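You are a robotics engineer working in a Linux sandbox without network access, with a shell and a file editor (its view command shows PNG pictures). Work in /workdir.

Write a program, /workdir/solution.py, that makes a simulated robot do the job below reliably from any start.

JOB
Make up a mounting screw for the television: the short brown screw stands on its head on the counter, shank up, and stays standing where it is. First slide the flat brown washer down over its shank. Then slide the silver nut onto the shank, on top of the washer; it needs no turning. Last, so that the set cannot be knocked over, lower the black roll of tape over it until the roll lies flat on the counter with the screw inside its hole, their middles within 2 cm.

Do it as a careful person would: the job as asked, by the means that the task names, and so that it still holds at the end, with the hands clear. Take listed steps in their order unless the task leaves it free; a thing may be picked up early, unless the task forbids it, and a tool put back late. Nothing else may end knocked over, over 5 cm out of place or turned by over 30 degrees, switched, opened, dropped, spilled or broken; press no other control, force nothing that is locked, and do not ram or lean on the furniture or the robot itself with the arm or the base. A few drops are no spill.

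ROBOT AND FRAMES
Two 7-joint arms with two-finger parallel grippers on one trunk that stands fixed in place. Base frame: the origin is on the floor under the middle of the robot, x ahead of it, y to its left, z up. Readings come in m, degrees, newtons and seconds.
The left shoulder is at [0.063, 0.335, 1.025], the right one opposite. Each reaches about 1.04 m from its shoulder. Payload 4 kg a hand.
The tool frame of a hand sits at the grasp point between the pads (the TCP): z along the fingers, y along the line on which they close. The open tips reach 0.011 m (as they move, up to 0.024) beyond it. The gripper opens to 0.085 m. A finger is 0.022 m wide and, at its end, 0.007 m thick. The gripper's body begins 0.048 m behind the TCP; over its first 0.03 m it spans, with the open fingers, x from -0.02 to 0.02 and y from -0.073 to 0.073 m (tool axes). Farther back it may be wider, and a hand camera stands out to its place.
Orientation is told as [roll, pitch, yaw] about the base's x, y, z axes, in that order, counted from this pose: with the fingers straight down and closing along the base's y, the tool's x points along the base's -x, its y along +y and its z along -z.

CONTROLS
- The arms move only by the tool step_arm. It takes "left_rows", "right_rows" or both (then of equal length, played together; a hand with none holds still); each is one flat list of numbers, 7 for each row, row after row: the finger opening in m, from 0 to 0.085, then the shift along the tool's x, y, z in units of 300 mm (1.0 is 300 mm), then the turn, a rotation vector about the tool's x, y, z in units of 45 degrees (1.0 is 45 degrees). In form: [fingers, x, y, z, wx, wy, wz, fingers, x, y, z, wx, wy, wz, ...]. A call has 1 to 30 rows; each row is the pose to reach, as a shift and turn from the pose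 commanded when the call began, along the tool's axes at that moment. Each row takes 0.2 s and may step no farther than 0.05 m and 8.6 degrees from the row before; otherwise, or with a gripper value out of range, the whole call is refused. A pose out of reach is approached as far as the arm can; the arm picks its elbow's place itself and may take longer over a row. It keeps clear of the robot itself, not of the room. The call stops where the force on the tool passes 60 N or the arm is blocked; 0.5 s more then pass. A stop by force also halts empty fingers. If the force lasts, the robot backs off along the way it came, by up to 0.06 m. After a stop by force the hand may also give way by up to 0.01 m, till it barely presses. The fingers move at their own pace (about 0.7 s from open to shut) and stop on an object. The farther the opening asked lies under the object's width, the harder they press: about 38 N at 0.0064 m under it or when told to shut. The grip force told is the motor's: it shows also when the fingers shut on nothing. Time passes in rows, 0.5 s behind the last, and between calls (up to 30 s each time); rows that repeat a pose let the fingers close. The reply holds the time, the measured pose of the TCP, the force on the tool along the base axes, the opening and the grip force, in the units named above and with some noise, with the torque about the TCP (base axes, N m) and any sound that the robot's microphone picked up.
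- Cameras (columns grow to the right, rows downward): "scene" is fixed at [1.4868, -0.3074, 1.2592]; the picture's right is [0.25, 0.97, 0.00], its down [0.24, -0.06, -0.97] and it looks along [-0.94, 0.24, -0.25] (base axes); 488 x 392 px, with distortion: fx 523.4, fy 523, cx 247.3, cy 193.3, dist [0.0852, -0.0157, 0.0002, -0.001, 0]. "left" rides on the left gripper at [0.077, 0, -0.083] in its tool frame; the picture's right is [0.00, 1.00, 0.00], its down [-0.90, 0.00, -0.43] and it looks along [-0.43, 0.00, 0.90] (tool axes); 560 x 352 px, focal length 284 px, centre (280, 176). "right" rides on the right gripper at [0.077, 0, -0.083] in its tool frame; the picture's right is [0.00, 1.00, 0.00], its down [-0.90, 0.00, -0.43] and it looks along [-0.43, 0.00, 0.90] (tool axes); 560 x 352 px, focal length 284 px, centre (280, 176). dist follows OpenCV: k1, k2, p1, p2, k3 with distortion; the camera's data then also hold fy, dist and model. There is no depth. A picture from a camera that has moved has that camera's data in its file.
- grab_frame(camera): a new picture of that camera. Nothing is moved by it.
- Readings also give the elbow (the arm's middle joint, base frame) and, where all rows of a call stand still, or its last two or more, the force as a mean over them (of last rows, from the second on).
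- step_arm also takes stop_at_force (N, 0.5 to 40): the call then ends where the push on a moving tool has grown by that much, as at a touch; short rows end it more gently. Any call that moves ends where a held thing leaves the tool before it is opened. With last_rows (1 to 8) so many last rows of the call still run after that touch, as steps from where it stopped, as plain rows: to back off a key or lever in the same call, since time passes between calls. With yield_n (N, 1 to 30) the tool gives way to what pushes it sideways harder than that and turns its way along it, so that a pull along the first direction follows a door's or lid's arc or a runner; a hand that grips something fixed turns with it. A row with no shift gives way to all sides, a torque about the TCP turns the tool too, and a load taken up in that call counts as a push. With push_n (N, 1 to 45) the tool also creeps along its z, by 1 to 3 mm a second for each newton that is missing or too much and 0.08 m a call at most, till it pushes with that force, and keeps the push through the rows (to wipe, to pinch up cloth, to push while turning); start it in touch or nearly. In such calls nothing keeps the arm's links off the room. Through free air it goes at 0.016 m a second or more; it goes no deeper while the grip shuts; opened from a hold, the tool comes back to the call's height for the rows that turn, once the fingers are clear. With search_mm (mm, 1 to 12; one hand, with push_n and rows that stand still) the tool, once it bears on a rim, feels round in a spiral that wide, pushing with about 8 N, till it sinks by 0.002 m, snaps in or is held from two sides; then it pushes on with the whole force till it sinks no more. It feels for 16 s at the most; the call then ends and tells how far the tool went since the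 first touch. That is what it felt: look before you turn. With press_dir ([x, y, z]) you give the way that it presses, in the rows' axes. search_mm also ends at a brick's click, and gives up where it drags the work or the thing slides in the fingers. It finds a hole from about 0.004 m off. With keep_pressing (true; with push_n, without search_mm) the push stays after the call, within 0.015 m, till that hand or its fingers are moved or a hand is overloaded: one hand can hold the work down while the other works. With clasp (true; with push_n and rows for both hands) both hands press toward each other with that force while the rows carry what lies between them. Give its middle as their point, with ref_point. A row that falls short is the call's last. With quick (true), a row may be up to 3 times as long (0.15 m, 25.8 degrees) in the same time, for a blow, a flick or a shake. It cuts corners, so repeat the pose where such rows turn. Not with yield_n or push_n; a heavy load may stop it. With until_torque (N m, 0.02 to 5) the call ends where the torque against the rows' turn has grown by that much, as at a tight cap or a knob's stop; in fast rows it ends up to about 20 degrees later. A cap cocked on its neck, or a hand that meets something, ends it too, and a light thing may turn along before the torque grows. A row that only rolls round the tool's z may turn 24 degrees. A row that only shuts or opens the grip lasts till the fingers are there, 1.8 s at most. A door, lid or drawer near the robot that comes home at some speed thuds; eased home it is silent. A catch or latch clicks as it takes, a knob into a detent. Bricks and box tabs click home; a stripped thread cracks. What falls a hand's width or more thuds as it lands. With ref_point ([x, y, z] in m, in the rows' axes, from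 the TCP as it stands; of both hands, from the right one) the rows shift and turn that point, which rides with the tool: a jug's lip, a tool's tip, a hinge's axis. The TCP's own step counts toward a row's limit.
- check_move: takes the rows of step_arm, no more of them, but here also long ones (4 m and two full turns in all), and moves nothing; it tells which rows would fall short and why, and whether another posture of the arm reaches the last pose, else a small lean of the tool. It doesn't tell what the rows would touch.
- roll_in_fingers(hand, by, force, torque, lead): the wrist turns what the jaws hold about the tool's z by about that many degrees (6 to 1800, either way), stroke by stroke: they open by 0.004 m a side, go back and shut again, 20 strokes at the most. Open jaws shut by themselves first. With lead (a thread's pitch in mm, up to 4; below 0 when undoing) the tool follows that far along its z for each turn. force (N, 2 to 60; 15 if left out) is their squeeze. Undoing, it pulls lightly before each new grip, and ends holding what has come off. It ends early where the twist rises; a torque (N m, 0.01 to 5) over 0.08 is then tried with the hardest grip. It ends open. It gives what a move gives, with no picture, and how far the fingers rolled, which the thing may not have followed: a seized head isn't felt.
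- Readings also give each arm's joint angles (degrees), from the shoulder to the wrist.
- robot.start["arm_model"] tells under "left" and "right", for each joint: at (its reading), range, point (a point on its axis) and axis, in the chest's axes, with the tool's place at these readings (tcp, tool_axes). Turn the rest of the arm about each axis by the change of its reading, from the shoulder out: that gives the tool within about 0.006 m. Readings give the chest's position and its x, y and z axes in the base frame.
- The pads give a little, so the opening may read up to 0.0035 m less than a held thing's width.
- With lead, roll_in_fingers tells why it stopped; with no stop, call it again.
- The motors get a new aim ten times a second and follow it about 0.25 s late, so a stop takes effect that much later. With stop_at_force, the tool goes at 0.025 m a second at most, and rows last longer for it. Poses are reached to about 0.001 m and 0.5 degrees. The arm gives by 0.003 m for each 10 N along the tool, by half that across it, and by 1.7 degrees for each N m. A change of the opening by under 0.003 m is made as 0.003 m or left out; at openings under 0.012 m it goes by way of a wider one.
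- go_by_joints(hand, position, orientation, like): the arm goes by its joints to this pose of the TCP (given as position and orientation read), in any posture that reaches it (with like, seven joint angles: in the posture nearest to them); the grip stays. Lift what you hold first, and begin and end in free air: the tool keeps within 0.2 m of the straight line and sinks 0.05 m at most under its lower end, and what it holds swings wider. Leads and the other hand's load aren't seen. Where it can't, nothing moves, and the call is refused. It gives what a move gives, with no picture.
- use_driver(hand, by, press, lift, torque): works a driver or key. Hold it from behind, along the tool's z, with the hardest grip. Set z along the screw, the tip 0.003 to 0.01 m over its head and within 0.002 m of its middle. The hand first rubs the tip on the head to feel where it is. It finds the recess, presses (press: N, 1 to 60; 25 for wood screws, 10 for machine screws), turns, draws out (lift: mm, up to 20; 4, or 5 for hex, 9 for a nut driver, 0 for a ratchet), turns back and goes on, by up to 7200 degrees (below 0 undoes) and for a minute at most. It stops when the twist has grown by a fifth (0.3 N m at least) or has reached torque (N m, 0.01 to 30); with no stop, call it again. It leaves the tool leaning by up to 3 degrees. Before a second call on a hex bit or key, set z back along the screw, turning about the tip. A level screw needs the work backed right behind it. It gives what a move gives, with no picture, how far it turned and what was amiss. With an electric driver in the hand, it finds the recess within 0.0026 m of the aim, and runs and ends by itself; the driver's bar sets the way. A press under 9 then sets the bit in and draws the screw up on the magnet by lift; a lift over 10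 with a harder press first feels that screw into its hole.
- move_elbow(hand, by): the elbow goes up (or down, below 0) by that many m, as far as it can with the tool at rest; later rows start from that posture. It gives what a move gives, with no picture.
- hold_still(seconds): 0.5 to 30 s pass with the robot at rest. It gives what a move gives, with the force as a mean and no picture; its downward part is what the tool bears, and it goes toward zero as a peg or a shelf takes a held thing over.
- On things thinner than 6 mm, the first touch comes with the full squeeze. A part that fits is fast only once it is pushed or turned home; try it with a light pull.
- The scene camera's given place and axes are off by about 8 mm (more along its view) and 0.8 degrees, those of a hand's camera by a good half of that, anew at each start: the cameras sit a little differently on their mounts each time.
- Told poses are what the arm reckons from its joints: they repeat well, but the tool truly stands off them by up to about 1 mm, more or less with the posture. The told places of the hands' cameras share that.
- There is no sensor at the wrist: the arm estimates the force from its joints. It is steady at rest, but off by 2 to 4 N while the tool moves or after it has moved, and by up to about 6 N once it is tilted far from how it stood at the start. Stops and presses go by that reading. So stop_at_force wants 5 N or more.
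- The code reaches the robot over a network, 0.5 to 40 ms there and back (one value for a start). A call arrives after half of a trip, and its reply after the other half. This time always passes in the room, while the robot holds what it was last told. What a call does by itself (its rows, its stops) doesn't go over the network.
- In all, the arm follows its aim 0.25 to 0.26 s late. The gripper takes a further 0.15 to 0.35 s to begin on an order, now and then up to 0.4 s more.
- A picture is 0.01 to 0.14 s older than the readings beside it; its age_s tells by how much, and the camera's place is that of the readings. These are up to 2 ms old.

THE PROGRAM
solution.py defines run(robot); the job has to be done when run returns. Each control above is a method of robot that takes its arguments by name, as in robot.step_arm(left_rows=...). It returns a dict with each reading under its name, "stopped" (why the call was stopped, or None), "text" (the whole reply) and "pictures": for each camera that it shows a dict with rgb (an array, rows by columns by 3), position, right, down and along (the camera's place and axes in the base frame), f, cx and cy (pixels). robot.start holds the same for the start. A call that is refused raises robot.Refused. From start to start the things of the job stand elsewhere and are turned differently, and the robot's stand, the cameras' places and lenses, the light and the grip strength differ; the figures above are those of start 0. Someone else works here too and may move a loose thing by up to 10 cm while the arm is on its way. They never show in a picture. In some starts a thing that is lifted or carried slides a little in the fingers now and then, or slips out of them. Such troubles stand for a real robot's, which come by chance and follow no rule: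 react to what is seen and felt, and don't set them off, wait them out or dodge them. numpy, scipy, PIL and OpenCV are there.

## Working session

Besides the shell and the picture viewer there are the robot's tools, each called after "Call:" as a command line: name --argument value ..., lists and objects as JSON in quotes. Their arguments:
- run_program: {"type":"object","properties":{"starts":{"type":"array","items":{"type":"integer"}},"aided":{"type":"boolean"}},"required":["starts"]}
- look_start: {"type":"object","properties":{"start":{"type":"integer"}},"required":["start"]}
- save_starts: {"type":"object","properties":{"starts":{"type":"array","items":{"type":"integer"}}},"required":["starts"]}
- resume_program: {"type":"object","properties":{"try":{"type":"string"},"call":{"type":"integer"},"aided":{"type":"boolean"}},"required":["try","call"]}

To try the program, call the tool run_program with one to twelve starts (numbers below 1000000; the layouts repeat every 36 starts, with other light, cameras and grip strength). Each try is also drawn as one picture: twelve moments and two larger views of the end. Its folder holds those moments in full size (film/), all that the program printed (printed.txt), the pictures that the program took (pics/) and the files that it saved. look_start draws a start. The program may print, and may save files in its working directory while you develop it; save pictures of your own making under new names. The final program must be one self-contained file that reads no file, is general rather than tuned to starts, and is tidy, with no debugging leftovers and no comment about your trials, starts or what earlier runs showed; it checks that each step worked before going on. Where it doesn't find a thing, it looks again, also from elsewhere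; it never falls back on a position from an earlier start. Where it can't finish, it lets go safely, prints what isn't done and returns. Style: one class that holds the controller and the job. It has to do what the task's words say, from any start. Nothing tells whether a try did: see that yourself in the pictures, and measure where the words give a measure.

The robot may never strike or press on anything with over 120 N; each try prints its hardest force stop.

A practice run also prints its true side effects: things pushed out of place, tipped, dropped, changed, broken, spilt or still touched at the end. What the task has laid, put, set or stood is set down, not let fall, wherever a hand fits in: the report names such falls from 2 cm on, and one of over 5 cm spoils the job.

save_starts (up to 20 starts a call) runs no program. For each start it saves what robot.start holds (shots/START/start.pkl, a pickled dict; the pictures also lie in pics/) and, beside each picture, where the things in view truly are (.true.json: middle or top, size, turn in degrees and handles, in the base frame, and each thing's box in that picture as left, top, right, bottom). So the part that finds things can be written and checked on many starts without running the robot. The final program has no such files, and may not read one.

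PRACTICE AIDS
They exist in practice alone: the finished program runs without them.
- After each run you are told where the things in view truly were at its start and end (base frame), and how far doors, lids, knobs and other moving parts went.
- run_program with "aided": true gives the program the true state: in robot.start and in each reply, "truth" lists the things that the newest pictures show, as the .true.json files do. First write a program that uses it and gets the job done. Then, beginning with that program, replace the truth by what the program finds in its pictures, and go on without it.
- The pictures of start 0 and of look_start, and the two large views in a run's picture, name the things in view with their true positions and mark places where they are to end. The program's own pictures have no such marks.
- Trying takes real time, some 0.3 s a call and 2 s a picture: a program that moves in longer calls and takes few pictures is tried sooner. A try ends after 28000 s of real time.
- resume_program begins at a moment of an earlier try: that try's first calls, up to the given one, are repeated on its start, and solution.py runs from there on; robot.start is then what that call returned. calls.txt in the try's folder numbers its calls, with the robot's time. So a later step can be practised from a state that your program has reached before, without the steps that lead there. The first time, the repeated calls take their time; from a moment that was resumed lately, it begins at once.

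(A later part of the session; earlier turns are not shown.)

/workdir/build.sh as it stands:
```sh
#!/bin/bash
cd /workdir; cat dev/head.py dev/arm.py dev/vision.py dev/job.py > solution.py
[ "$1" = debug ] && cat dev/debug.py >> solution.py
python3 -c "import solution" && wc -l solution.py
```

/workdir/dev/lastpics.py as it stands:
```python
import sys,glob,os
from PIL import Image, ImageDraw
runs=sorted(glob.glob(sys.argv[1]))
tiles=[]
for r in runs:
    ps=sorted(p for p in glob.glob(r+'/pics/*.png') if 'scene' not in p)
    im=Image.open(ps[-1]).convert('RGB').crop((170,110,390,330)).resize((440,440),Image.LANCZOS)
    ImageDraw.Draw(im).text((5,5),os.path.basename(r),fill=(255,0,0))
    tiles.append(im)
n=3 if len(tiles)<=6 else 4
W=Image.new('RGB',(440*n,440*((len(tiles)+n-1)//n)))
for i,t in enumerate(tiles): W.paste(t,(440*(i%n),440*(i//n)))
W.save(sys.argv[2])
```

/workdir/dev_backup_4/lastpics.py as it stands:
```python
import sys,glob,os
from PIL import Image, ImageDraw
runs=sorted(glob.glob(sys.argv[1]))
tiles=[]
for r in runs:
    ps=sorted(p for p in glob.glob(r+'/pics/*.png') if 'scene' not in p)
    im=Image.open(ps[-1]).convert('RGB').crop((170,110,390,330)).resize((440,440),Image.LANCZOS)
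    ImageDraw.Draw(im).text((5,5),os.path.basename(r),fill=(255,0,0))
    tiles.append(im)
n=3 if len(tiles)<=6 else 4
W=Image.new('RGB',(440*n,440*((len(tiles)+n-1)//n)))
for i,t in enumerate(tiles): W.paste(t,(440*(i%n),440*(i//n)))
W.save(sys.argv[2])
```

```bash
cd /workdir; grep -v " fit " runs/052_start1062/log.txt | cut -c1-210 | grep -v "hints\|PIC [0-9]* [a-z]* *$" | head -150
```

```text
   7.0  move [-0.4  1.3 -6.2]   [0.8, 0.2, -3.2] 0.085 
  27.2  find screw
  27.2    inspect screw [ 0.58 -0.26  0.9 ]
  31.8      PIC 0 right {'washer': ([0.633, 0.027, 0.901], 0), 'screw': ([0.569, -0.259, 0.911], 0), 'nut': ([0.605, -0.361, 0.904], 0), 'tape': ([0.817, -0.308, 0.909], 0)}
  31.8  locate washer
  31.8    find washer
  31.8      inspect washer [0.65 0.03 0.9 ]
  35.1    calibrate
  61.6    mount [-1.95  3.22 -1.04] [-0.12 -0.51 -0.09] [ 570.83 -259.01  900.  ]
  61.6    inspect washer [0.63 0.03 0.9 ]
  66.9  pick
  66.9    grasp right [32.41  2.  ]
  69.7    grasp washer [0.63 0.03 0.9 ]
  71.2      move [ 0.08 -0.64 -0.39]   [0.7, -1.0, 0.2] 0.0339 
  72.9      move [-0.12 -0.64 10.91]   [0.8, -2.1, 0.8] 0.0339 stopped in row 5 (right hand): the force on the tool changed by as much as was asked; the 
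  72.9  *** washer: the fingers did not meet the counter where it was expected
  72.9  put_back washer
  72.9    release washer
  75.3  locate washer
  75.3    find washer
  75.3      park
  79.9      look_over [0.63 0.03 0.9 ]
  84.5      park
  88.3      inspect washer [0.63 0.03 0.9 ]
  93.1    calibrate
 118.0    mount [-2.28  2.7  -4.22] [ 0.03 -0.26 -0.04] [ 570.79 -259.01  900.  ]
 118.0    inspect washer [0.63 0.03 0.9 ]
 122.3  pick
 122.3    grasp right [32.42  2.  ]
 125.1    grasp washer [0.63 0.03 0.9 ]
 126.7      move [ 0.85 -0.22 -0.2 ]   [-0.2, -0.5, 0.3] 0.0335 
 128.6      move [0.15 0.68 8.2 ]   [-0.1, -0.9, 1.8] 0.0339 stopped in row 7 (right hand): the force on the tool changed by as much as was asked; the 
 135.8    gripped 10 0.0257 [0.5, -2.7, 2.6]
 136.9    PIC 24 right {'washer': ([0.633, 0.027, 0.902], 0)}
 136.9    held [-1.85  0.46 24.34] tilt [0. 0.] w 0.0257 22.0
 138.1  thread
 138.1    take_aim
 139.9      move [16.4  52.94 -0.5 ]   [-0.7, 1.0, -0.9] 0.0187 stopped in row 7 (right hand): the held thing left the tool; the commanded pose is now the
 139.9  *** washer: it slipped out of the fingers
 139.9  put_back washer
 139.9    release washer
 142.6  locate washer
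 142.6    find washer
 142.6      look_over [ 0.56 -0.21  0.9 ]
 145.3        PIC 25 right {'washer': ([0.577, -0.174, 0.901], 0)}
 145.3      inspect washer [ 0.58 -0.17  0.9 ]
 148.3  pick
 148.3    grasp right [17.31  0.  ]
 151.0    grasp washer [ 0.58 -0.17  0.9 ]
 152.6      move [0.32 0.13 0.07]   [-1.3, -0.1, 0.6] 0.0343 
 154.7      move [ 0.12 -0.17  7.87]   [-0.5, -0.8, 0.3] 0.0343 stopped in row 8 (right hand): the force on the tool changed by as much as was asked; the 
 162.3    gripped 10 0.0257 [-1.4, -1.3, 1.4]
 163.4    PIC 28 right {'washer': ([0.577, -0.175, 0.902], 0)}
 163.4    held [-0.48  0.45 23.59] tilt [0. 0.] w 0.0257 22.0
 164.6    move [ 0.1 -0.4  0.4]   [-1.0, -0.2, -3.1] 0.0257 
 164.6  *** washer: it slipped out of the fingers
 164.6  put_back washer
 164.6    release washer
 167.2  locate washer
 167.2    find washer
 167.2      look_over [ 0.58 -0.18  0.9 ]
 169.6        PIC 29 right {'washer': ([0.577, -0.175, 0.901], 0)}
 169.6      inspect washer [ 0.58 -0.17  0.9 ]
 172.7  pick
 172.7    grasp right [17.24  0.  ]
 175.4    grasp washer [ 0.58 -0.18  0.9 ]
 177.0      move [ 0.19 -0.19 -0.83]   [-0.9, -1.0, -1.8] 0.0335 
 178.8      move [0.39 0.11 7.97]   [-1.2, -1.1, -0.5] 0.0335 stopped in row 6 (right hand): the force on the tool changed by as much as was asked; the 
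 186.3    gripped 10 0.0257 [-1.9, -0.7, 1.6]
 187.3    PIC 32 right {'washer': ([0.577, -0.176, 0.902], 0)}
 187.3    held [-1.18  0.45 23.69] tilt [0. 0.] w 0.0257 21.4
 188.5  thread
 188.5    take_aim
 190.7      PIC 33 right {'washer': ([0.54, -0.263, 0.929], 0)}
 190.7      held [-1.19  0.36 23.69] tilt [-0.48 -0.06] w 0.0257 22.4
 190.7    enter [ 0.57 -0.26  0.92]
 192.3      move [-0.48 -0.3   0.38] part-screw [-2.44 -0.53 26.1 ] [-0.8, -0.8, 0.8] 0.0257 
 196.9      move [ 0.01  0.31 -0.09] part-screw [ 0.8   0.39 18.21] [-2.2, -2.6, -1.5] 0.0257 
 196.9    entered True
 199.6    move [0.2  0.35 5.01] part-screw [1.   0.69 6.31] [-1.8, -2.9, -0.7] 0.0257 stopped in row 11 (right hand): the force on the tool changed by as much as was asked; the
 199.6    release washer
 202.5  is_seated washer
 204.8    PIC 34 right {'washer': ([0.571, -0.258, 0.908], 0), 'screw': ([0.57, -0.258, 0.911], 0)}
 204.8  seated True
 204.8  locate nut
 204.8    find nut
 204.8      inspect nut [ 0.61 -0.36  0.9 ]
 207.0  pick
 207.0    grasp right [-1.98  0.  ]
 209.8    grasp nut [ 0.61 -0.36  0.9 ]
 211.3      move [-0.06 -0.23 -0.18]   [0.4, -0.2, 0.4] 0.0277 
 213.3      move [ 0.04 -0.23  7.82]   [0.1, -0.7, 0.4] 0.0277 stopped in row 7 (right hand): the force on the tool changed by as much as was asked; the 
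 215.9    gripped 0 0.016 [0.4, -0.6, -0.5]
 217.0    PIC 37 right {'nut': ([0.605, -0.362, 0.904], 1)}
 217.0    held [-1.    0.27 25.99] tilt [0. 0.] w 0.016 22.9
 218.2  thread
 218.2    take_aim
 220.3      PIC 38 right {'nut': ([0.546, -0.262, 0.933], 1)}
 220.3      held [-1.27  0.55 25.99] tilt [0.22 1.93] w 0.016 22.8
 220.3    enter [ 0.57 -0.26  0.92]
 222.2      move [-0.12 -0.2  -0.41] part-screw [-0.08 -0.18 26.29] [-1.3, -0.5, -1.0] 0.016 
 223.9      move [-0.22 -0.5  -0.11] part-screw [-0.18 -0.48 18.19] [-0.1, 0.5, -0.5] 0.016 
 223.9    entered True
 226.4    move [0.16 0.18 3.29] part-screw [ 0.03 -0.33  7.58] [-1.4, 0.4, 0.9] 0.016 stopped in row 9 (right hand): the force on the tool changed by as much as was asked; the 
 226.4    release nut
 229.3  is_seated nut
 232.1    PIC 39 right {'screw': ([0.571, -0.258, 0.911], 0), 'nut': ([0.572, -0.258, 0.913], 0)}
 232.1  seated True
 232.1  locate tape
 232.1    find tape
 232.1      park
 235.1      look_over [0.47 0.2  0.9 ]
 238.4      park
 240.8      look_over [ 0.47 -0.22  0.9 ]
 243.9      look_over [ 0.68 -0.22  0.9 ]
 247.0      inspect tape [ 0.82 -0.31  0.9 ]
 250.6  pick
 250.6    grasp right [ 2.01 16.  ]
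 253.6    grasp tape [ 0.82 -0.31  0.9 ]
 255.4      move [ 0.58  0.03 -0.83]   [-0.5, -1.8, 1.3] 0.0811 
 257.2      move [ 0.78 -0.17  8.57]   [-0.5, -1.6, 2.8] 0.0811 stopped in row 7 (right hand): the force on the tool changed by as much as was asked; the 
 260.1    gripped 0 0.0612 [0.2, -0.9, 0.5]
 261.2    held [-9.93  0.42 22.63] tilt [0. 0.] w 0.0612 22.8
 262.4  thread
 262.4    take_aim
 264.5      move [35.33 -5.03 -1.1 ]   [-1.5, -0.7, -0.6] 0.0566 stopped in row 8 (right hand): the held thing left the tool; the commanded pose is now the
 264.5  *** tape: it slipped out of the fingers
 264.5  put_back tape
 264.5    release tape
 267.2  is_seated tape
 269.5    PIC 46 right {'tape': ([0.667, -0.285, 0.909], 0)}
 285.9  seated False
 285.9  find_fallen tape [ 0.57 -0.26  0.9 ]
 285.9    calibrate
 285.9    mount [-2.28  2.7  -4.22] [ 0.03 -0.26 -0.04] [ 572.04 -258.35  900.  ]
 304.0    fallen tape 0.11 [-16.54  -3.3   30.68] tilt 89 dir -81
 304.0  locate tape
 304.0    find tape
 304.0      look_over [ 0.56 -0.27  0.9 ]
 334.1      inspect tape [ 0.67 -0.29  0.9 ]
 337.6        PIC 53 right {'tape': ([0.626, -0.333, 0.909], 0)}
 337.6      inspect tape [ 0.63 -0.33  0.9 ]
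 340.5  pick
 340.5    grasp right [0.18 0.  ]
 342.7    grasp tape [ 0.63 -0.33  0.9 ]
 344.6      move [ 0.31 -0.08 -0.28]   [-0.5, -0.4, -0.1] 0.0811 
 346.5      move [ 0.71 -0.08  7.92]   [-0.7, -1.2, 0.3] 0.0811 stopped in row 7 (right hand): the force on the tool changed by as much as was asked; the 
 349.4    gripped 0 0.0605 [-1.2, 0.5, -1.8]
 350.4    PIC 56 right {'tape': ([0.626, -0.333, 0.91], 0)}
 350.4    held [-1.72  0.03 21.29] tilt [0. 0.] w 0.0605 18.4
```

View /workdir/runs/052_start1062/film.png

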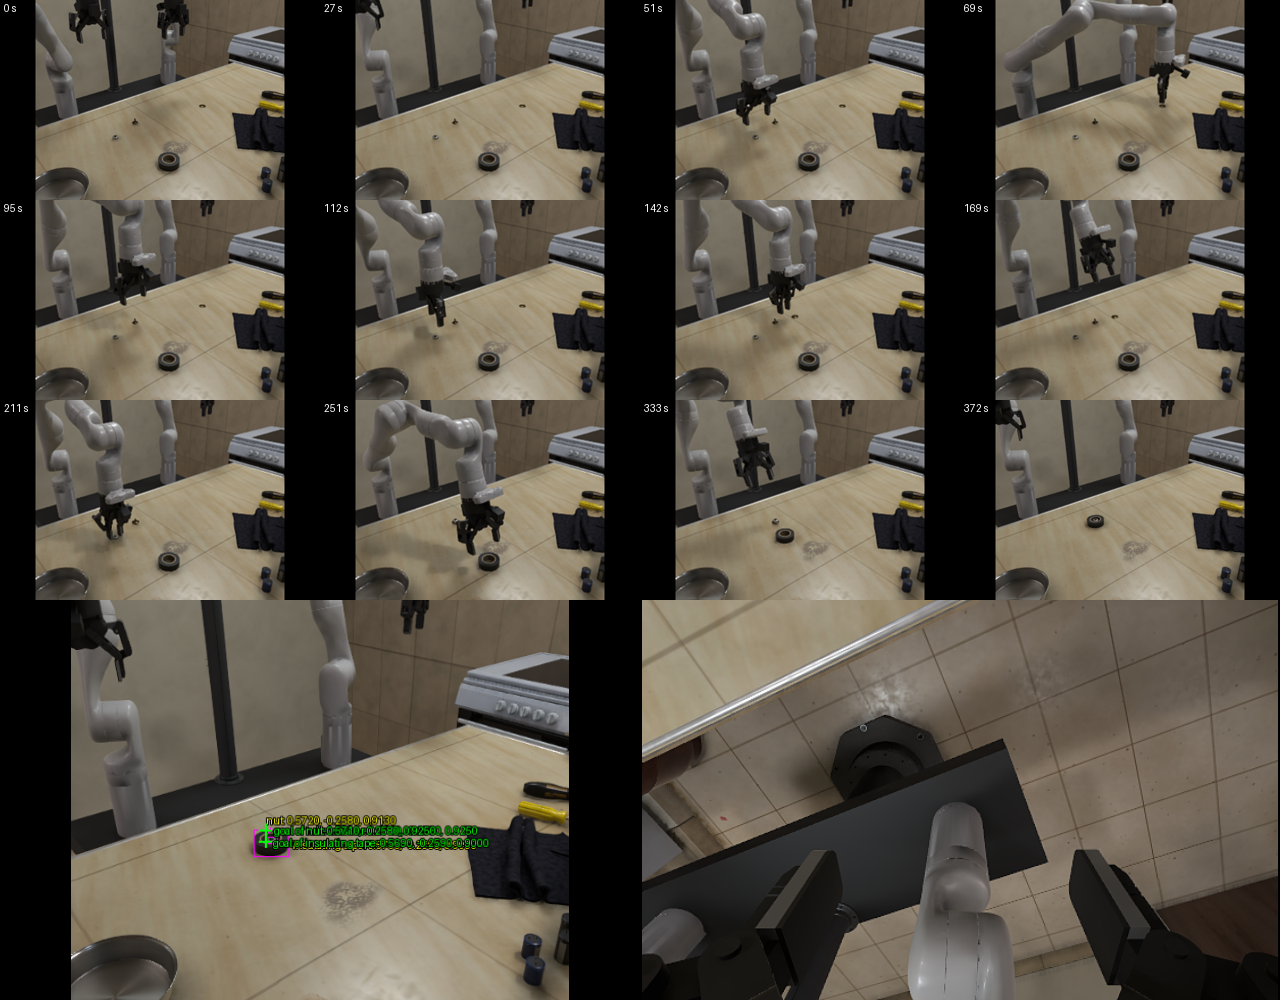

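```bash
cd /workdir; ./build.sh; cp solution.py solution_candidate5.py; mkdir -p dev_backup_5; cp dev/{head,arm,vision,job,debug}.py dev_backup_5/; awk 'length>120' solution.py; python3 -m pyflakes solution.py 2>&1 | head; grep -n "truth\|open(\|pickle" solution.py; tail -5 solution.py; diff solution_candidate4.py solution.py; python3 dev/lastpics.py 'runs/049_*' /tmp/x.png
```

```text
969 solution.py
python3.13: No module named pyflakes
                self.park()


def run(robot):
    Job(robot).work()
72a73
>         self.sag = dict.fromkeys(SHOULDER, 0.0)  # how much lower each tool is than its arm reckons
81a83
>         self.balks = dict.fromkeys(PARTS, 0)  # how often the fingers missed the counter round each part
113c115,122
<         return np.array(self.state[hand + "_position"]), axes @ np.diag([-1.0, 1.0, -1.0])
---
>         return self.state[hand + "_position"] - self.sag[hand] * UP, axes @ np.diag([-1.0, 1.0, -1.0])
> 
>     def correct_height(self, error):
>         """Allow for an error in the working arm's height; the calibration of its camera is void then."""
>         place, axes = self.aim[self.hand]
>         self.sag[self.hand] += error
>         self.aim[self.hand] = place - error * UP, axes
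>         self.calibrated.discard(self.hand)
674a684
>         liked = (0, 0, 60, -60)[self.balks[found.kind] % 4]  # something may lie in the fingers' way
683c693
<             return abs(swing) + 3 * lean_for(swing) + 30 * max(RADIUS[self.base] + 6 * MM - room, 0) / MM
---
>             return abs(swing - liked) + 3 * lean_for(swing) + 30 * max(RADIUS[self.base] + 6 * MM - room, 0) / MM
702,703c712,717
<         if abs(floor) > 2.2 * MM:
<             raise RuntimeError("the fingers did not come down on the counter")
---
>         beside_screw = self.apart(place, self.places[self.base]) < RADIUS[kind] + 35 * MM
>         if abs(floor) > (2.2 if beside_screw else 1.5) * MM:
>             self.balks[kind] += 1
>             if abs(floor) < 6 * MM and not beside_screw:  # if it was not the counter, the next touch undoes this
>                 self.correct_height(floor)
>             raise RuntimeError("the fingers did not meet the counter where it was expected")
```

View /tmp/x.png

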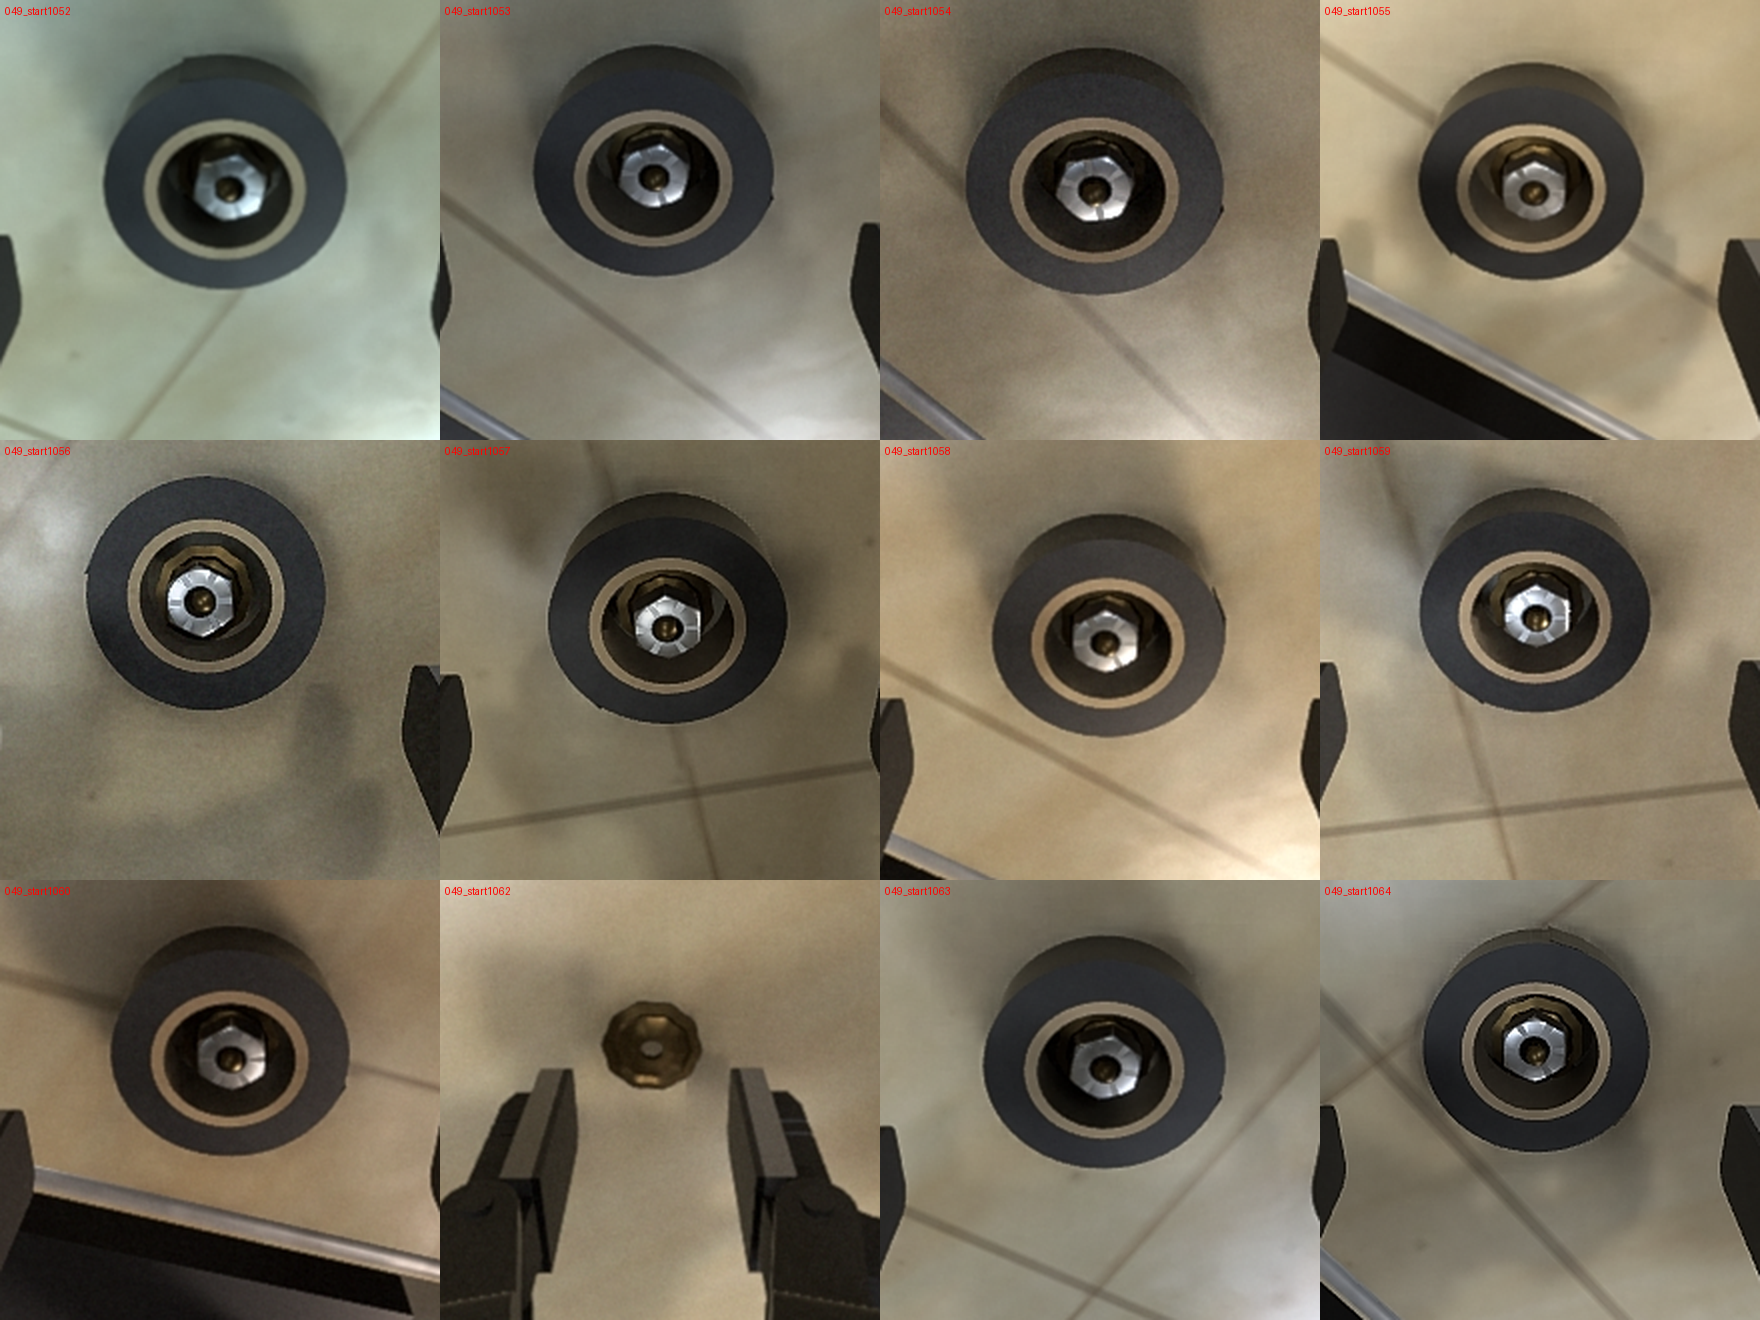

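Call:
run_program --starts '[1065,1066,1067,1068,1069,1070,1071,1072,1073,1074,1075,1076]'

```text
start 1065: the program ran to its end; ended at 211 s after 156 calls; force stops 0; side effects: none; picture: runs/053_start1065/film.png
truly, at the start (base frame, m): tube washer middle [0.667, 0.28, 0.901], turned 160.0 degrees; tube screw middle [0.471, 0.155, 0.911], turned -90.0 degrees; nut middle [0.676, -0.022, 0.904], turned 143.0 degrees; insulating tape middle [0.884, -0.245, 0.909], turned -14.0 degrees; counter front strip top [0.56, 0.075, 0.9], turned -90.0 degrees; lid middle [0.64, -0.555, 1.11], turned -90.0 degrees
truly, at the end (base frame, m): tube washer middle [0.471, 0.154, 0.908], turned 141.0 degrees; tube screw middle [0.471, 0.154, 0.911], turned -89.0 degrees; nut middle [0.471, 0.153, 0.913], turned 171.0 degrees; insulating tape middle [0.471, 0.154, 0.909], turned 30.0 degrees; counter front strip top [0.56, 0.075, 0.9], turned -90.0 degrees; enamel mug middle [0.52, -0.555, 0.94], turned 180.0 degrees; lid middle [0.64, -0.555, 1.11], turned -90.0 degrees; kettle lid middle [0.528, -0.705, 1.037], turned 180.0 degrees; water bottle middle [0.64, -0.555, 1.006], turned -90.0 degrees; stove kettle middle [0.545, -0.705, 1.012], turned 180.0 degrees
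Done: washer and nut are on the screw, and the tape lies round it.

start 1066: the program ran to its end; ended at 258 s after 181 calls; force stops 0; side effects: none; picture: runs/053_start1066/film.png
truly, at the start (base frame, m): tube washer middle [0.496, -0.082, 0.901], turned -82.0 degrees; tube screw middle [0.614, -0.185, 0.911], turned -90.0 degrees; nut middle [0.671, -0.195, 0.904], turned -39.0 degrees; insulating tape middle [0.783, -0.177, 0.909], turned -162.0 degrees; counter front strip top [0.56, 0.025, 0.9], turned -90.0 degrees; lid middle [0.64, -0.605, 1.11], turned -90.0 degrees; enamel mug middle [0.52, -0.605, 0.94], turned -180.0 degrees; water bottle middle [0.64, -0.605, 1.006], turned -90.0 degrees; kettle lid middle [0.528, -0.755, 1.037], turned 180.0 degrees; stove kettle middle [0.545, -0.755, 1.012], turned 180.0 degrees; steel parts dish middle [0.8, -0.55, 0.921], turned -90.0 degrees
truly, at the end (base frame, m): nut middle [0.615, -0.184, 0.913], turned -45.0 degrees; insulating tape middle [0.615, -0.185, 0.909], turned -159.0 degrees; counter front strip top [0.56, 0.025, 0.9], turned -90.0 degrees; enamel mug middle [0.52, -0.605, 0.94], turned -180.0 degrees; lid middle [0.64, -0.605, 1.11], turned -90.0 degrees; kettle lid middle [0.528, -0.755, 1.037], turned 180.0 degrees
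washer: it slipped out of the fingers
Done: washer and nut are on the screw, and the tape lies round it.

start 1067: the program ran to its end; ended at 173 s after 126 calls; force stops 0; side effects: none; picture: runs/053_start1067/film.png
truly, at the start (base frame, m): tube washer middle [0.587, -0.093, 0.901], turned 147.0 degrees; tube screw middle [0.559, -0.037, 0.911], turned -90.0 degrees; nut middle [0.496, -0.255, 0.904], turned -15.0 degrees; insulating tape middle [0.662, -0.37, 0.909], turned -92.0 degrees; counter front strip top [0.46, 0.025, 0.9], turned -90.0 degrees; lid middle [0.54, -0.605, 1.11], turned -90.0 degrees; water bottle middle [0.54, -0.605, 1.006], turned -90.0 degrees; enamel mug middle [0.42, -0.605, 0.94], turned 180.0 degrees; steel parts dish middle [0.7, -0.55, 0.921], turned -90.0 degrees; stove kettle middle [0.445, -0.755, 1.012], turned 180.0 degrees; black rag middle [0.854, 0.103, 0.91], its own corners [[0.698, 0.118, 0.903], [0.847, -0.045, 0.903], [1.013, 0.11, 0.901], [0.853, 0.154, 0.908]], 60% lying open; cross-head screwdriver middle [0.826, 0.28, 0.913], turned 16.0 degrees; flat screwdriver middle [0.777, 0.387, 0.912], turned 32.0 degrees
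truly, at the end (base frame, m): tube washer middle [0.56, -0.036, 0.908], turned 167.0 degrees; tube screw middle [0.56, -0.036, 0.911], turned -90.0 degrees; nut middle [0.56, -0.036, 0.913], turned 31.0 degrees; insulating tape middle [0.559, -0.037, 0.909], turned -58.0 degrees; counter front strip top [0.46, 0.025, 0.9], turned -90.0 degrees; lid middle [0.54, -0.605, 1.11], turned -90.0 degrees; enamel mug middle [0.42, -0.605, 0.94], turned 180.0 degrees; water bottle middle [0.54, -0.605, 1.006], turned -90.0 degrees; stove kettle middle [0.445, -0.755, 1.012], turned 180.0 degrees
washer: it is no longer where it was
Done: washer and nut are on the screw, and the tape lies round it.

start 1068: the program ran to its end; ended at 407 s after 280 calls; force stops 0; side effects: none; picture: runs/053_start1068/film.png
truly, at the start (base frame, m): tube washer middle [0.541, 0.166, 0.901], turned -33.0 degrees; tube screw middle [0.417, 0.138, 0.911], turned -90.0 degrees; nut middle [0.449, -0.388, 0.904], turned -146.0 degrees; insulating tape middle [0.757, -0.234, 0.909], turned -83.0 degrees; counter front strip top [0.51, -0.025, 0.9], turned -90.0 degrees; cross-head screwdriver middle [0.876, 0.23, 0.913], turned 16.0 degrees; flat screwdriver middle [0.827, 0.337, 0.912], turned 32.0 degrees; lid middle [0.59, -0.655, 1.11], turned -90.0 degrees; enamel mug middle [0.47, -0.655, 0.94], turned 180.0 degrees
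truly, at the end (base frame, m): tube washer middle [0.419, 0.138, 0.908], turned 133.0 degrees; tube screw middle [0.419, 0.138, 0.911], turned -89.0 degrees; nut middle [0.418, 0.137, 0.913], turned -67.0 degrees; insulating tape middle [0.419, 0.137, 0.909], turned -50.0 degrees; counter front strip top [0.51, -0.025, 0.9], turned -90.0 degrees; enamel mug middle [0.47, -0.655, 0.94], turned 180.0 degrees; lid middle [0.59, -0.655, 1.11], turned -90.0 degrees; water bottle middle [0.59, -0.655, 1.006], turned -90.0 degrees
washer: it slipped out of the fingers
tape: it slipped out of the fingers
tape: it slipped out of the fingers
Done: washer and nut are on the screw, and the tape lies round it.

start 1069: the program ran to its end; ended at 216 s after 163 calls; force stops 0; side effects: none; picture: runs/053_start1069/film.png
truly, at the start (base frame, m): tube washer middle [0.625, 0.063, 0.901], turned 64.0 degrees; tube screw middle [0.578, 0.171, 0.911], turned -90.0 degrees; nut middle [0.523, 0.031, 0.904], turned 67.0 degrees; insulating tape middle [0.853, -0.173, 0.909], turned -163.0 degrees; counter front strip top [0.51, 0.025, 0.9], turned -90.0 degrees
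truly, at the end (base frame, m): tube washer middle [0.578, 0.17, 0.908], turned 83.0 degrees; tube screw middle [0.578, 0.17, 0.911], turned -88.0 degrees; nut middle [0.578, 0.171, 0.913], turned 102.0 degrees; insulating tape middle [0.577, 0.17, 0.909], turned -131.0 degrees; counter front strip top [0.51, 0.025, 0.9], turned -90.0 degrees; enamel mug middle [0.47, -0.605, 0.94], turned 180.0 degrees; water bottle middle [0.59, -0.605, 1.006], turned -90.0 degrees; kettle lid middle [0.478, -0.755, 1.037], turned 180.0 degrees
Done: washer and nut are on the screw, and the tape lies round it.

start 1070: the program ran to its end; ended at 195 s after 141 calls; force stops 0; side effects: none; picture: runs/053_start1070/film.png
truly, at the start (base frame, m): tube washer middle [0.488, 0.165, 0.901], turned 51.0 degrees; tube screw middle [0.562, -0.027, 0.911], turned -90.0 degrees; nut middle [0.545, -0.179, 0.904], turned -128.0 degrees; insulating tape middle [0.786, -0.221, 0.909], turned 129.0 degrees; counter front strip top [0.51, 0.025, 0.9], turned -90.0 degrees
truly, at the end (base frame, m): tube washer middle [0.563, -0.026, 0.908], turned 44.0 degrees; nut middle [0.563, -0.025, 0.913], turned -89.0 degrees; insulating tape middle [0.563, -0.025, 0.909], turned 152.0 degrees; counter front strip top [0.51, 0.025, 0.9], turned -90.0 degrees
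nut: it is no longer where it was
Done: washer and nut are on the screw, and the tape lies round it.

start 1071: the program ran to its end; ended at 211 s after 160 calls; force stops 0; side effects: none; picture: runs/053_start1071/film.png
truly, at the start (base frame, m): tube washer middle [0.555, 0.251, 0.901], turned -31.0 degrees; tube screw middle [0.572, 0.171, 0.911], turned -90.0 degrees; nut middle [0.467, -0.234, 0.904], turned -141.0 degrees; insulating tape middle [0.821, -0.191, 0.909], turned 78.0 degrees; counter front strip top [0.51, 0.025, 0.9], turned -90.0 degrees
truly, at the end (base frame, m): tube washer middle [0.573, 0.17, 0.908], turned -29.0 degrees; tube screw middle [0.573, 0.171, 0.911], turned -90.0 degrees; nut middle [0.573, 0.17, 0.913], turned -78.0 degrees; insulating tape middle [0.572, 0.171, 0.909], turned 112.0 degrees; counter front strip top [0.51, 0.025, 0.9], turned -90.0 degrees; enamel mug middle [0.47, -0.605, 0.94], turned 180.0 degrees; lid middle [0.59, -0.605, 1.11], turned -90.0 degrees; water bottle middle [0.59, -0.605, 1.006], turned -90.0 degrees; kettle lid middle [0.478, -0.755, 1.037], turned 180.0 degrees
Done: washer and nut are on the screw, and the tape lies round it.

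start 1072: the program ran to its end; ended at 344 s after 247 calls; force stops 0; side effects: none; picture: runs/053_start1072/film.png
truly, at the start (base frame, m): tube washer middle [0.496, 0.193, 0.901], turned 119.0 degrees; tube screw middle [0.588, -0.069, 0.911], turned -90.0 degrees; nut middle [0.458, -0.117, 0.904], turned -179.0 degrees; insulating tape middle [0.652, -0.249, 0.909], turned 53.0 degrees; counter front strip top [0.51, 0.025, 0.9], turned -90.0 degrees; lid middle [0.59, -0.605, 1.11], turned -90.0 degrees; enamel mug middle [0.47, -0.605, 0.94], turned -180.0 degrees
truly, at the end (base frame, m): nut middle [0.588, -0.069, 0.913], turned 147.0 degrees; insulating tape middle [0.588, -0.069, 0.909], turned 73.0 degrees; counter front strip top [0.51, 0.025, 0.9], turned -90.0 degrees; enamel mug middle [0.47, -0.605, 0.94], turned -180.0 degrees; lid middle [0.59, -0.605, 1.11], turned -90.0 degrees; water bottle middle [0.59, -0.605, 1.006], turned -90.0 degrees; kettle lid middle [0.478, -0.755, 1.037], turned 180.0 degrees
washer: it slipped out of the fingers
nut: it slipped out of the fingers
tape: it slipped out of the fingers
Done: washer and nut are on the screw, and the tape lies round it.

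start 1073: the program ran to its end; ended at 228 s after 162 calls; force stops 0; side effects: none; picture: runs/053_start1073/film.png
truly, at the start (base frame, m): tube washer middle [0.607, 0.05, 0.901], turned -126.0 degrees; tube screw middle [0.501, 0.22, 0.911], turned -90.0 degrees; nut middle [0.53, -0.249, 0.904], turned -61.0 degrees; insulating tape middle [0.844, -0.121, 0.909], turned -142.0 degrees; counter front strip top [0.51, 0.025, 0.9], turned -90.0 degrees; lid middle [0.59, -0.605, 1.11], turned -90.0 degrees
truly, at the end (base frame, m): tube washer middle [0.502, 0.22, 0.908], turned -122.0 degrees; tube screw middle [0.502, 0.22, 0.911], turned -90.0 degrees; insulating tape middle [0.505, 0.221, 0.909], turned -105.0 degrees; counter front strip top [0.51, 0.025, 0.9], turned -90.0 degrees; enamel mug middle [0.47, -0.605, 0.94], turned 180.0 degrees; lid middle [0.59, -0.605, 1.11], turned -90.0 degrees; water bottle middle [0.59, -0.605, 1.006], turned -90.0 degrees
Done: washer and nut are on the screw, and the tape lies round it.

start 1074: the program ran to its end; ended at 428 s after 294 calls; force stops 0; side effects: none; picture: runs/053_start1074/film.png
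truly, at the start (base frame, m): tube washer middle [0.56, 0.303, 0.901], turned -180.0 degrees; tube screw middle [0.454, -0.11, 0.911], turned -90.0 degrees; nut middle [0.44, -0.293, 0.904], turned -160.0 degrees; insulating tape middle [0.836, -0.204, 0.909], turned -14.0 degrees; counter front strip top [0.51, -0.025, 0.9], turned -90.0 degrees
truly, at the end (base frame, m): nut middle [0.457, -0.11, 0.913], turned -149.0 degrees; insulating tape middle [0.456, -0.109, 0.909], turned 15.0 degrees; counter front strip top [0.51, -0.025, 0.9], turned -90.0 degrees
washer: it slipped out of the fingers
washer: it slipped out of the fingers
tape: it slipped out of the fingers
tape: it slipped out of the fingers
Done: washer and nut are on the screw, and the tape lies round it.

start 1075: the program ran to its end; ended at 202 s after 147 calls; force stops 0; side effects: none; picture: runs/053_start1075/film.png
truly, at the start (base frame, m): tube washer middle [0.603, 0.162, 0.901], turned -177.0 degrees; tube screw middle [0.529, 0.255, 0.911], turned -90.0 degrees; nut middle [0.639, -0.241, 0.904], turned 114.0 degrees; insulating tape middle [0.727, -0.271, 0.909], turned -84.0 degrees; counter front strip top [0.51, 0.075, 0.9], turned -90.0 degrees; lid middle [0.59, -0.555, 1.11], turned -90.0 degrees; enamel mug middle [0.47, -0.555, 0.94], turned 180.0 degrees; water bottle middle [0.59, -0.555, 1.006], turned -90.0 degrees
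truly, at the end (base frame, m): tube washer middle [0.53, 0.255, 0.908], turned -147.0 degrees; tube screw middle [0.53, 0.255, 0.911], turned -91.0 degrees; nut middle [0.529, 0.255, 0.913], turned 172.0 degrees; insulating tape middle [0.529, 0.254, 0.909], turned -38.0 degrees; counter front strip top [0.51, 0.075, 0.9], turned -90.0 degrees; enamel mug middle [0.47, -0.555, 0.94], turned 180.0 degrees; lid middle [0.59, -0.555, 1.11], turned -90.0 degrees; kettle lid middle [0.478, -0.705, 1.037], turned 180.0 degrees; water bottle middle [0.59, -0.555, 1.006], turned -90.0 degrees; stove kettle middle [0.495, -0.705, 1.012], turned 180.0 degrees
Done: washer and nut are on the screw, and the tape lies round it.

start 1076: the program ran to its end; ended at 214 s after 160 calls; force stops 0; side effects: none; picture: runs/053_start1076/film.png
truly, at the start (base frame, m): tube washer middle [0.405, 0.306, 0.901], turned -116.0 degrees; tube screw middle [0.495, 0.133, 0.911], turned -90.0 degrees; nut middle [0.43, -0.197, 0.904], turned -50.0 degrees; insulating tape middle [0.856, -0.134, 0.909], turned 174.0 degrees; counter front strip top [0.51, 0.025, 0.9], turned -90.0 degrees
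truly, at the end (base frame, m): tube washer middle [0.496, 0.133, 0.908], turned -129.0 degrees; tube screw middle [0.496, 0.133, 0.911], turned -91.0 degrees; nut middle [0.496, 0.133, 0.913], turned -26.0 degrees; insulating tape middle [0.497, 0.132, 0.909], turned -153.0 degrees; counter front strip top [0.51, 0.025, 0.9], turned -90.0 degrees; enamel mug middle [0.47, -0.605, 0.94], turned 180.0 degrees; water bottle middle [0.59, -0.605, 1.006], turned -90.0 degrees; kettle lid middle [0.478, -0.755, 1.037], turned 180.0 degrees
Done: washer and nut are on the screw, and the tape lies round it.
```

```bash
cd /workdir; python3 dev/lastpics.py 'runs/053_*' /tmp/x.png
```

```text
(no output)
```

View /tmp/x.png

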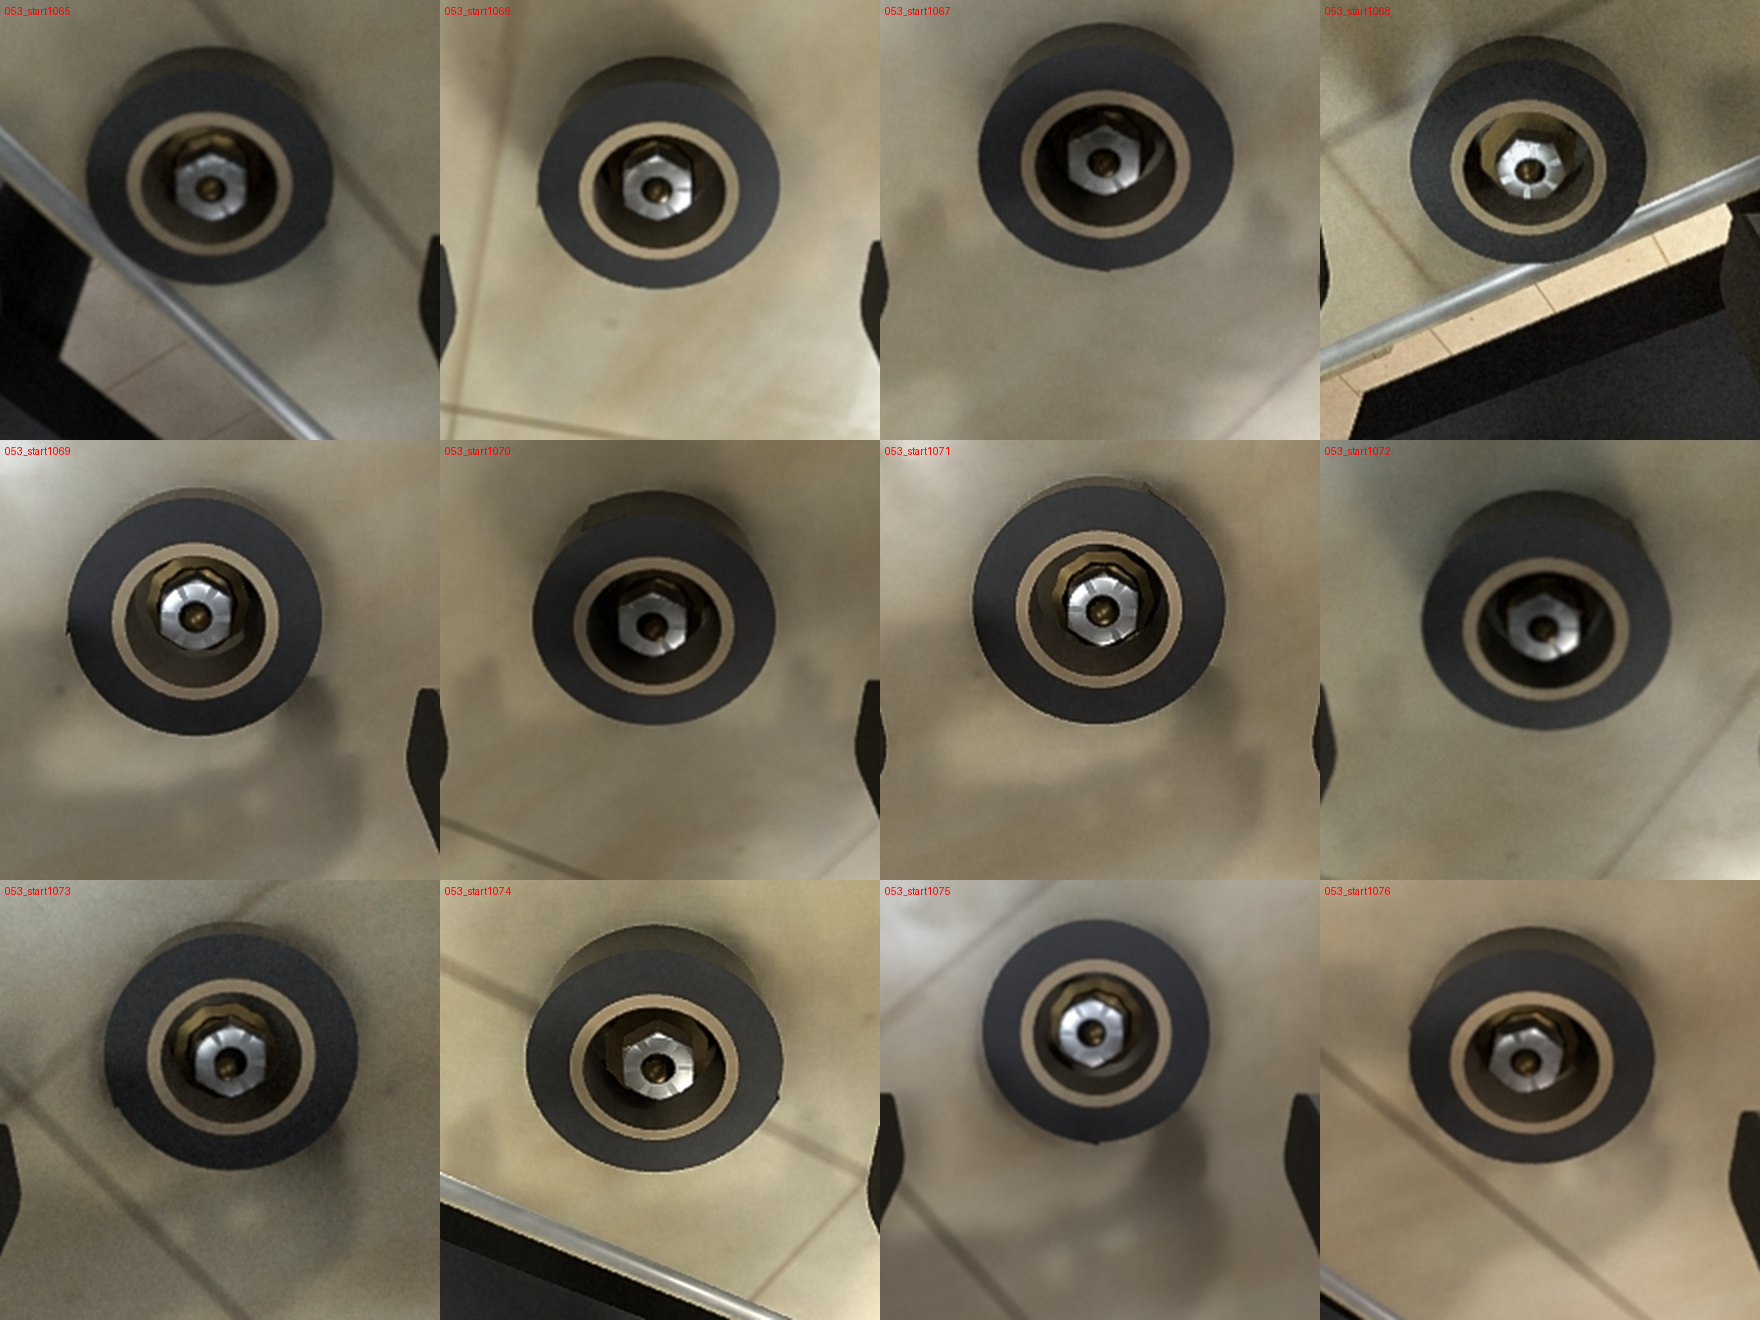

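```bash
cd /workdir; python3 -c "
import random
random.seed(5)
L=[33,34,35]+list(range(21))
s=[random.randrange(100,27000)*36+l for l in L]
print(s[:12]);print(s[12:])"; cmp solution.py solution_candidate5.py && echo same
```

```text
[738429, 304954, 878651, 426528, 941617, 818066, 876387, 772744, 628853, 37806, 552859, 918944]
[297369, 769150, 64775, 188616, 137137, 442166, 556935, 294460, 452753, 645030, 123895, 680636]
same
```

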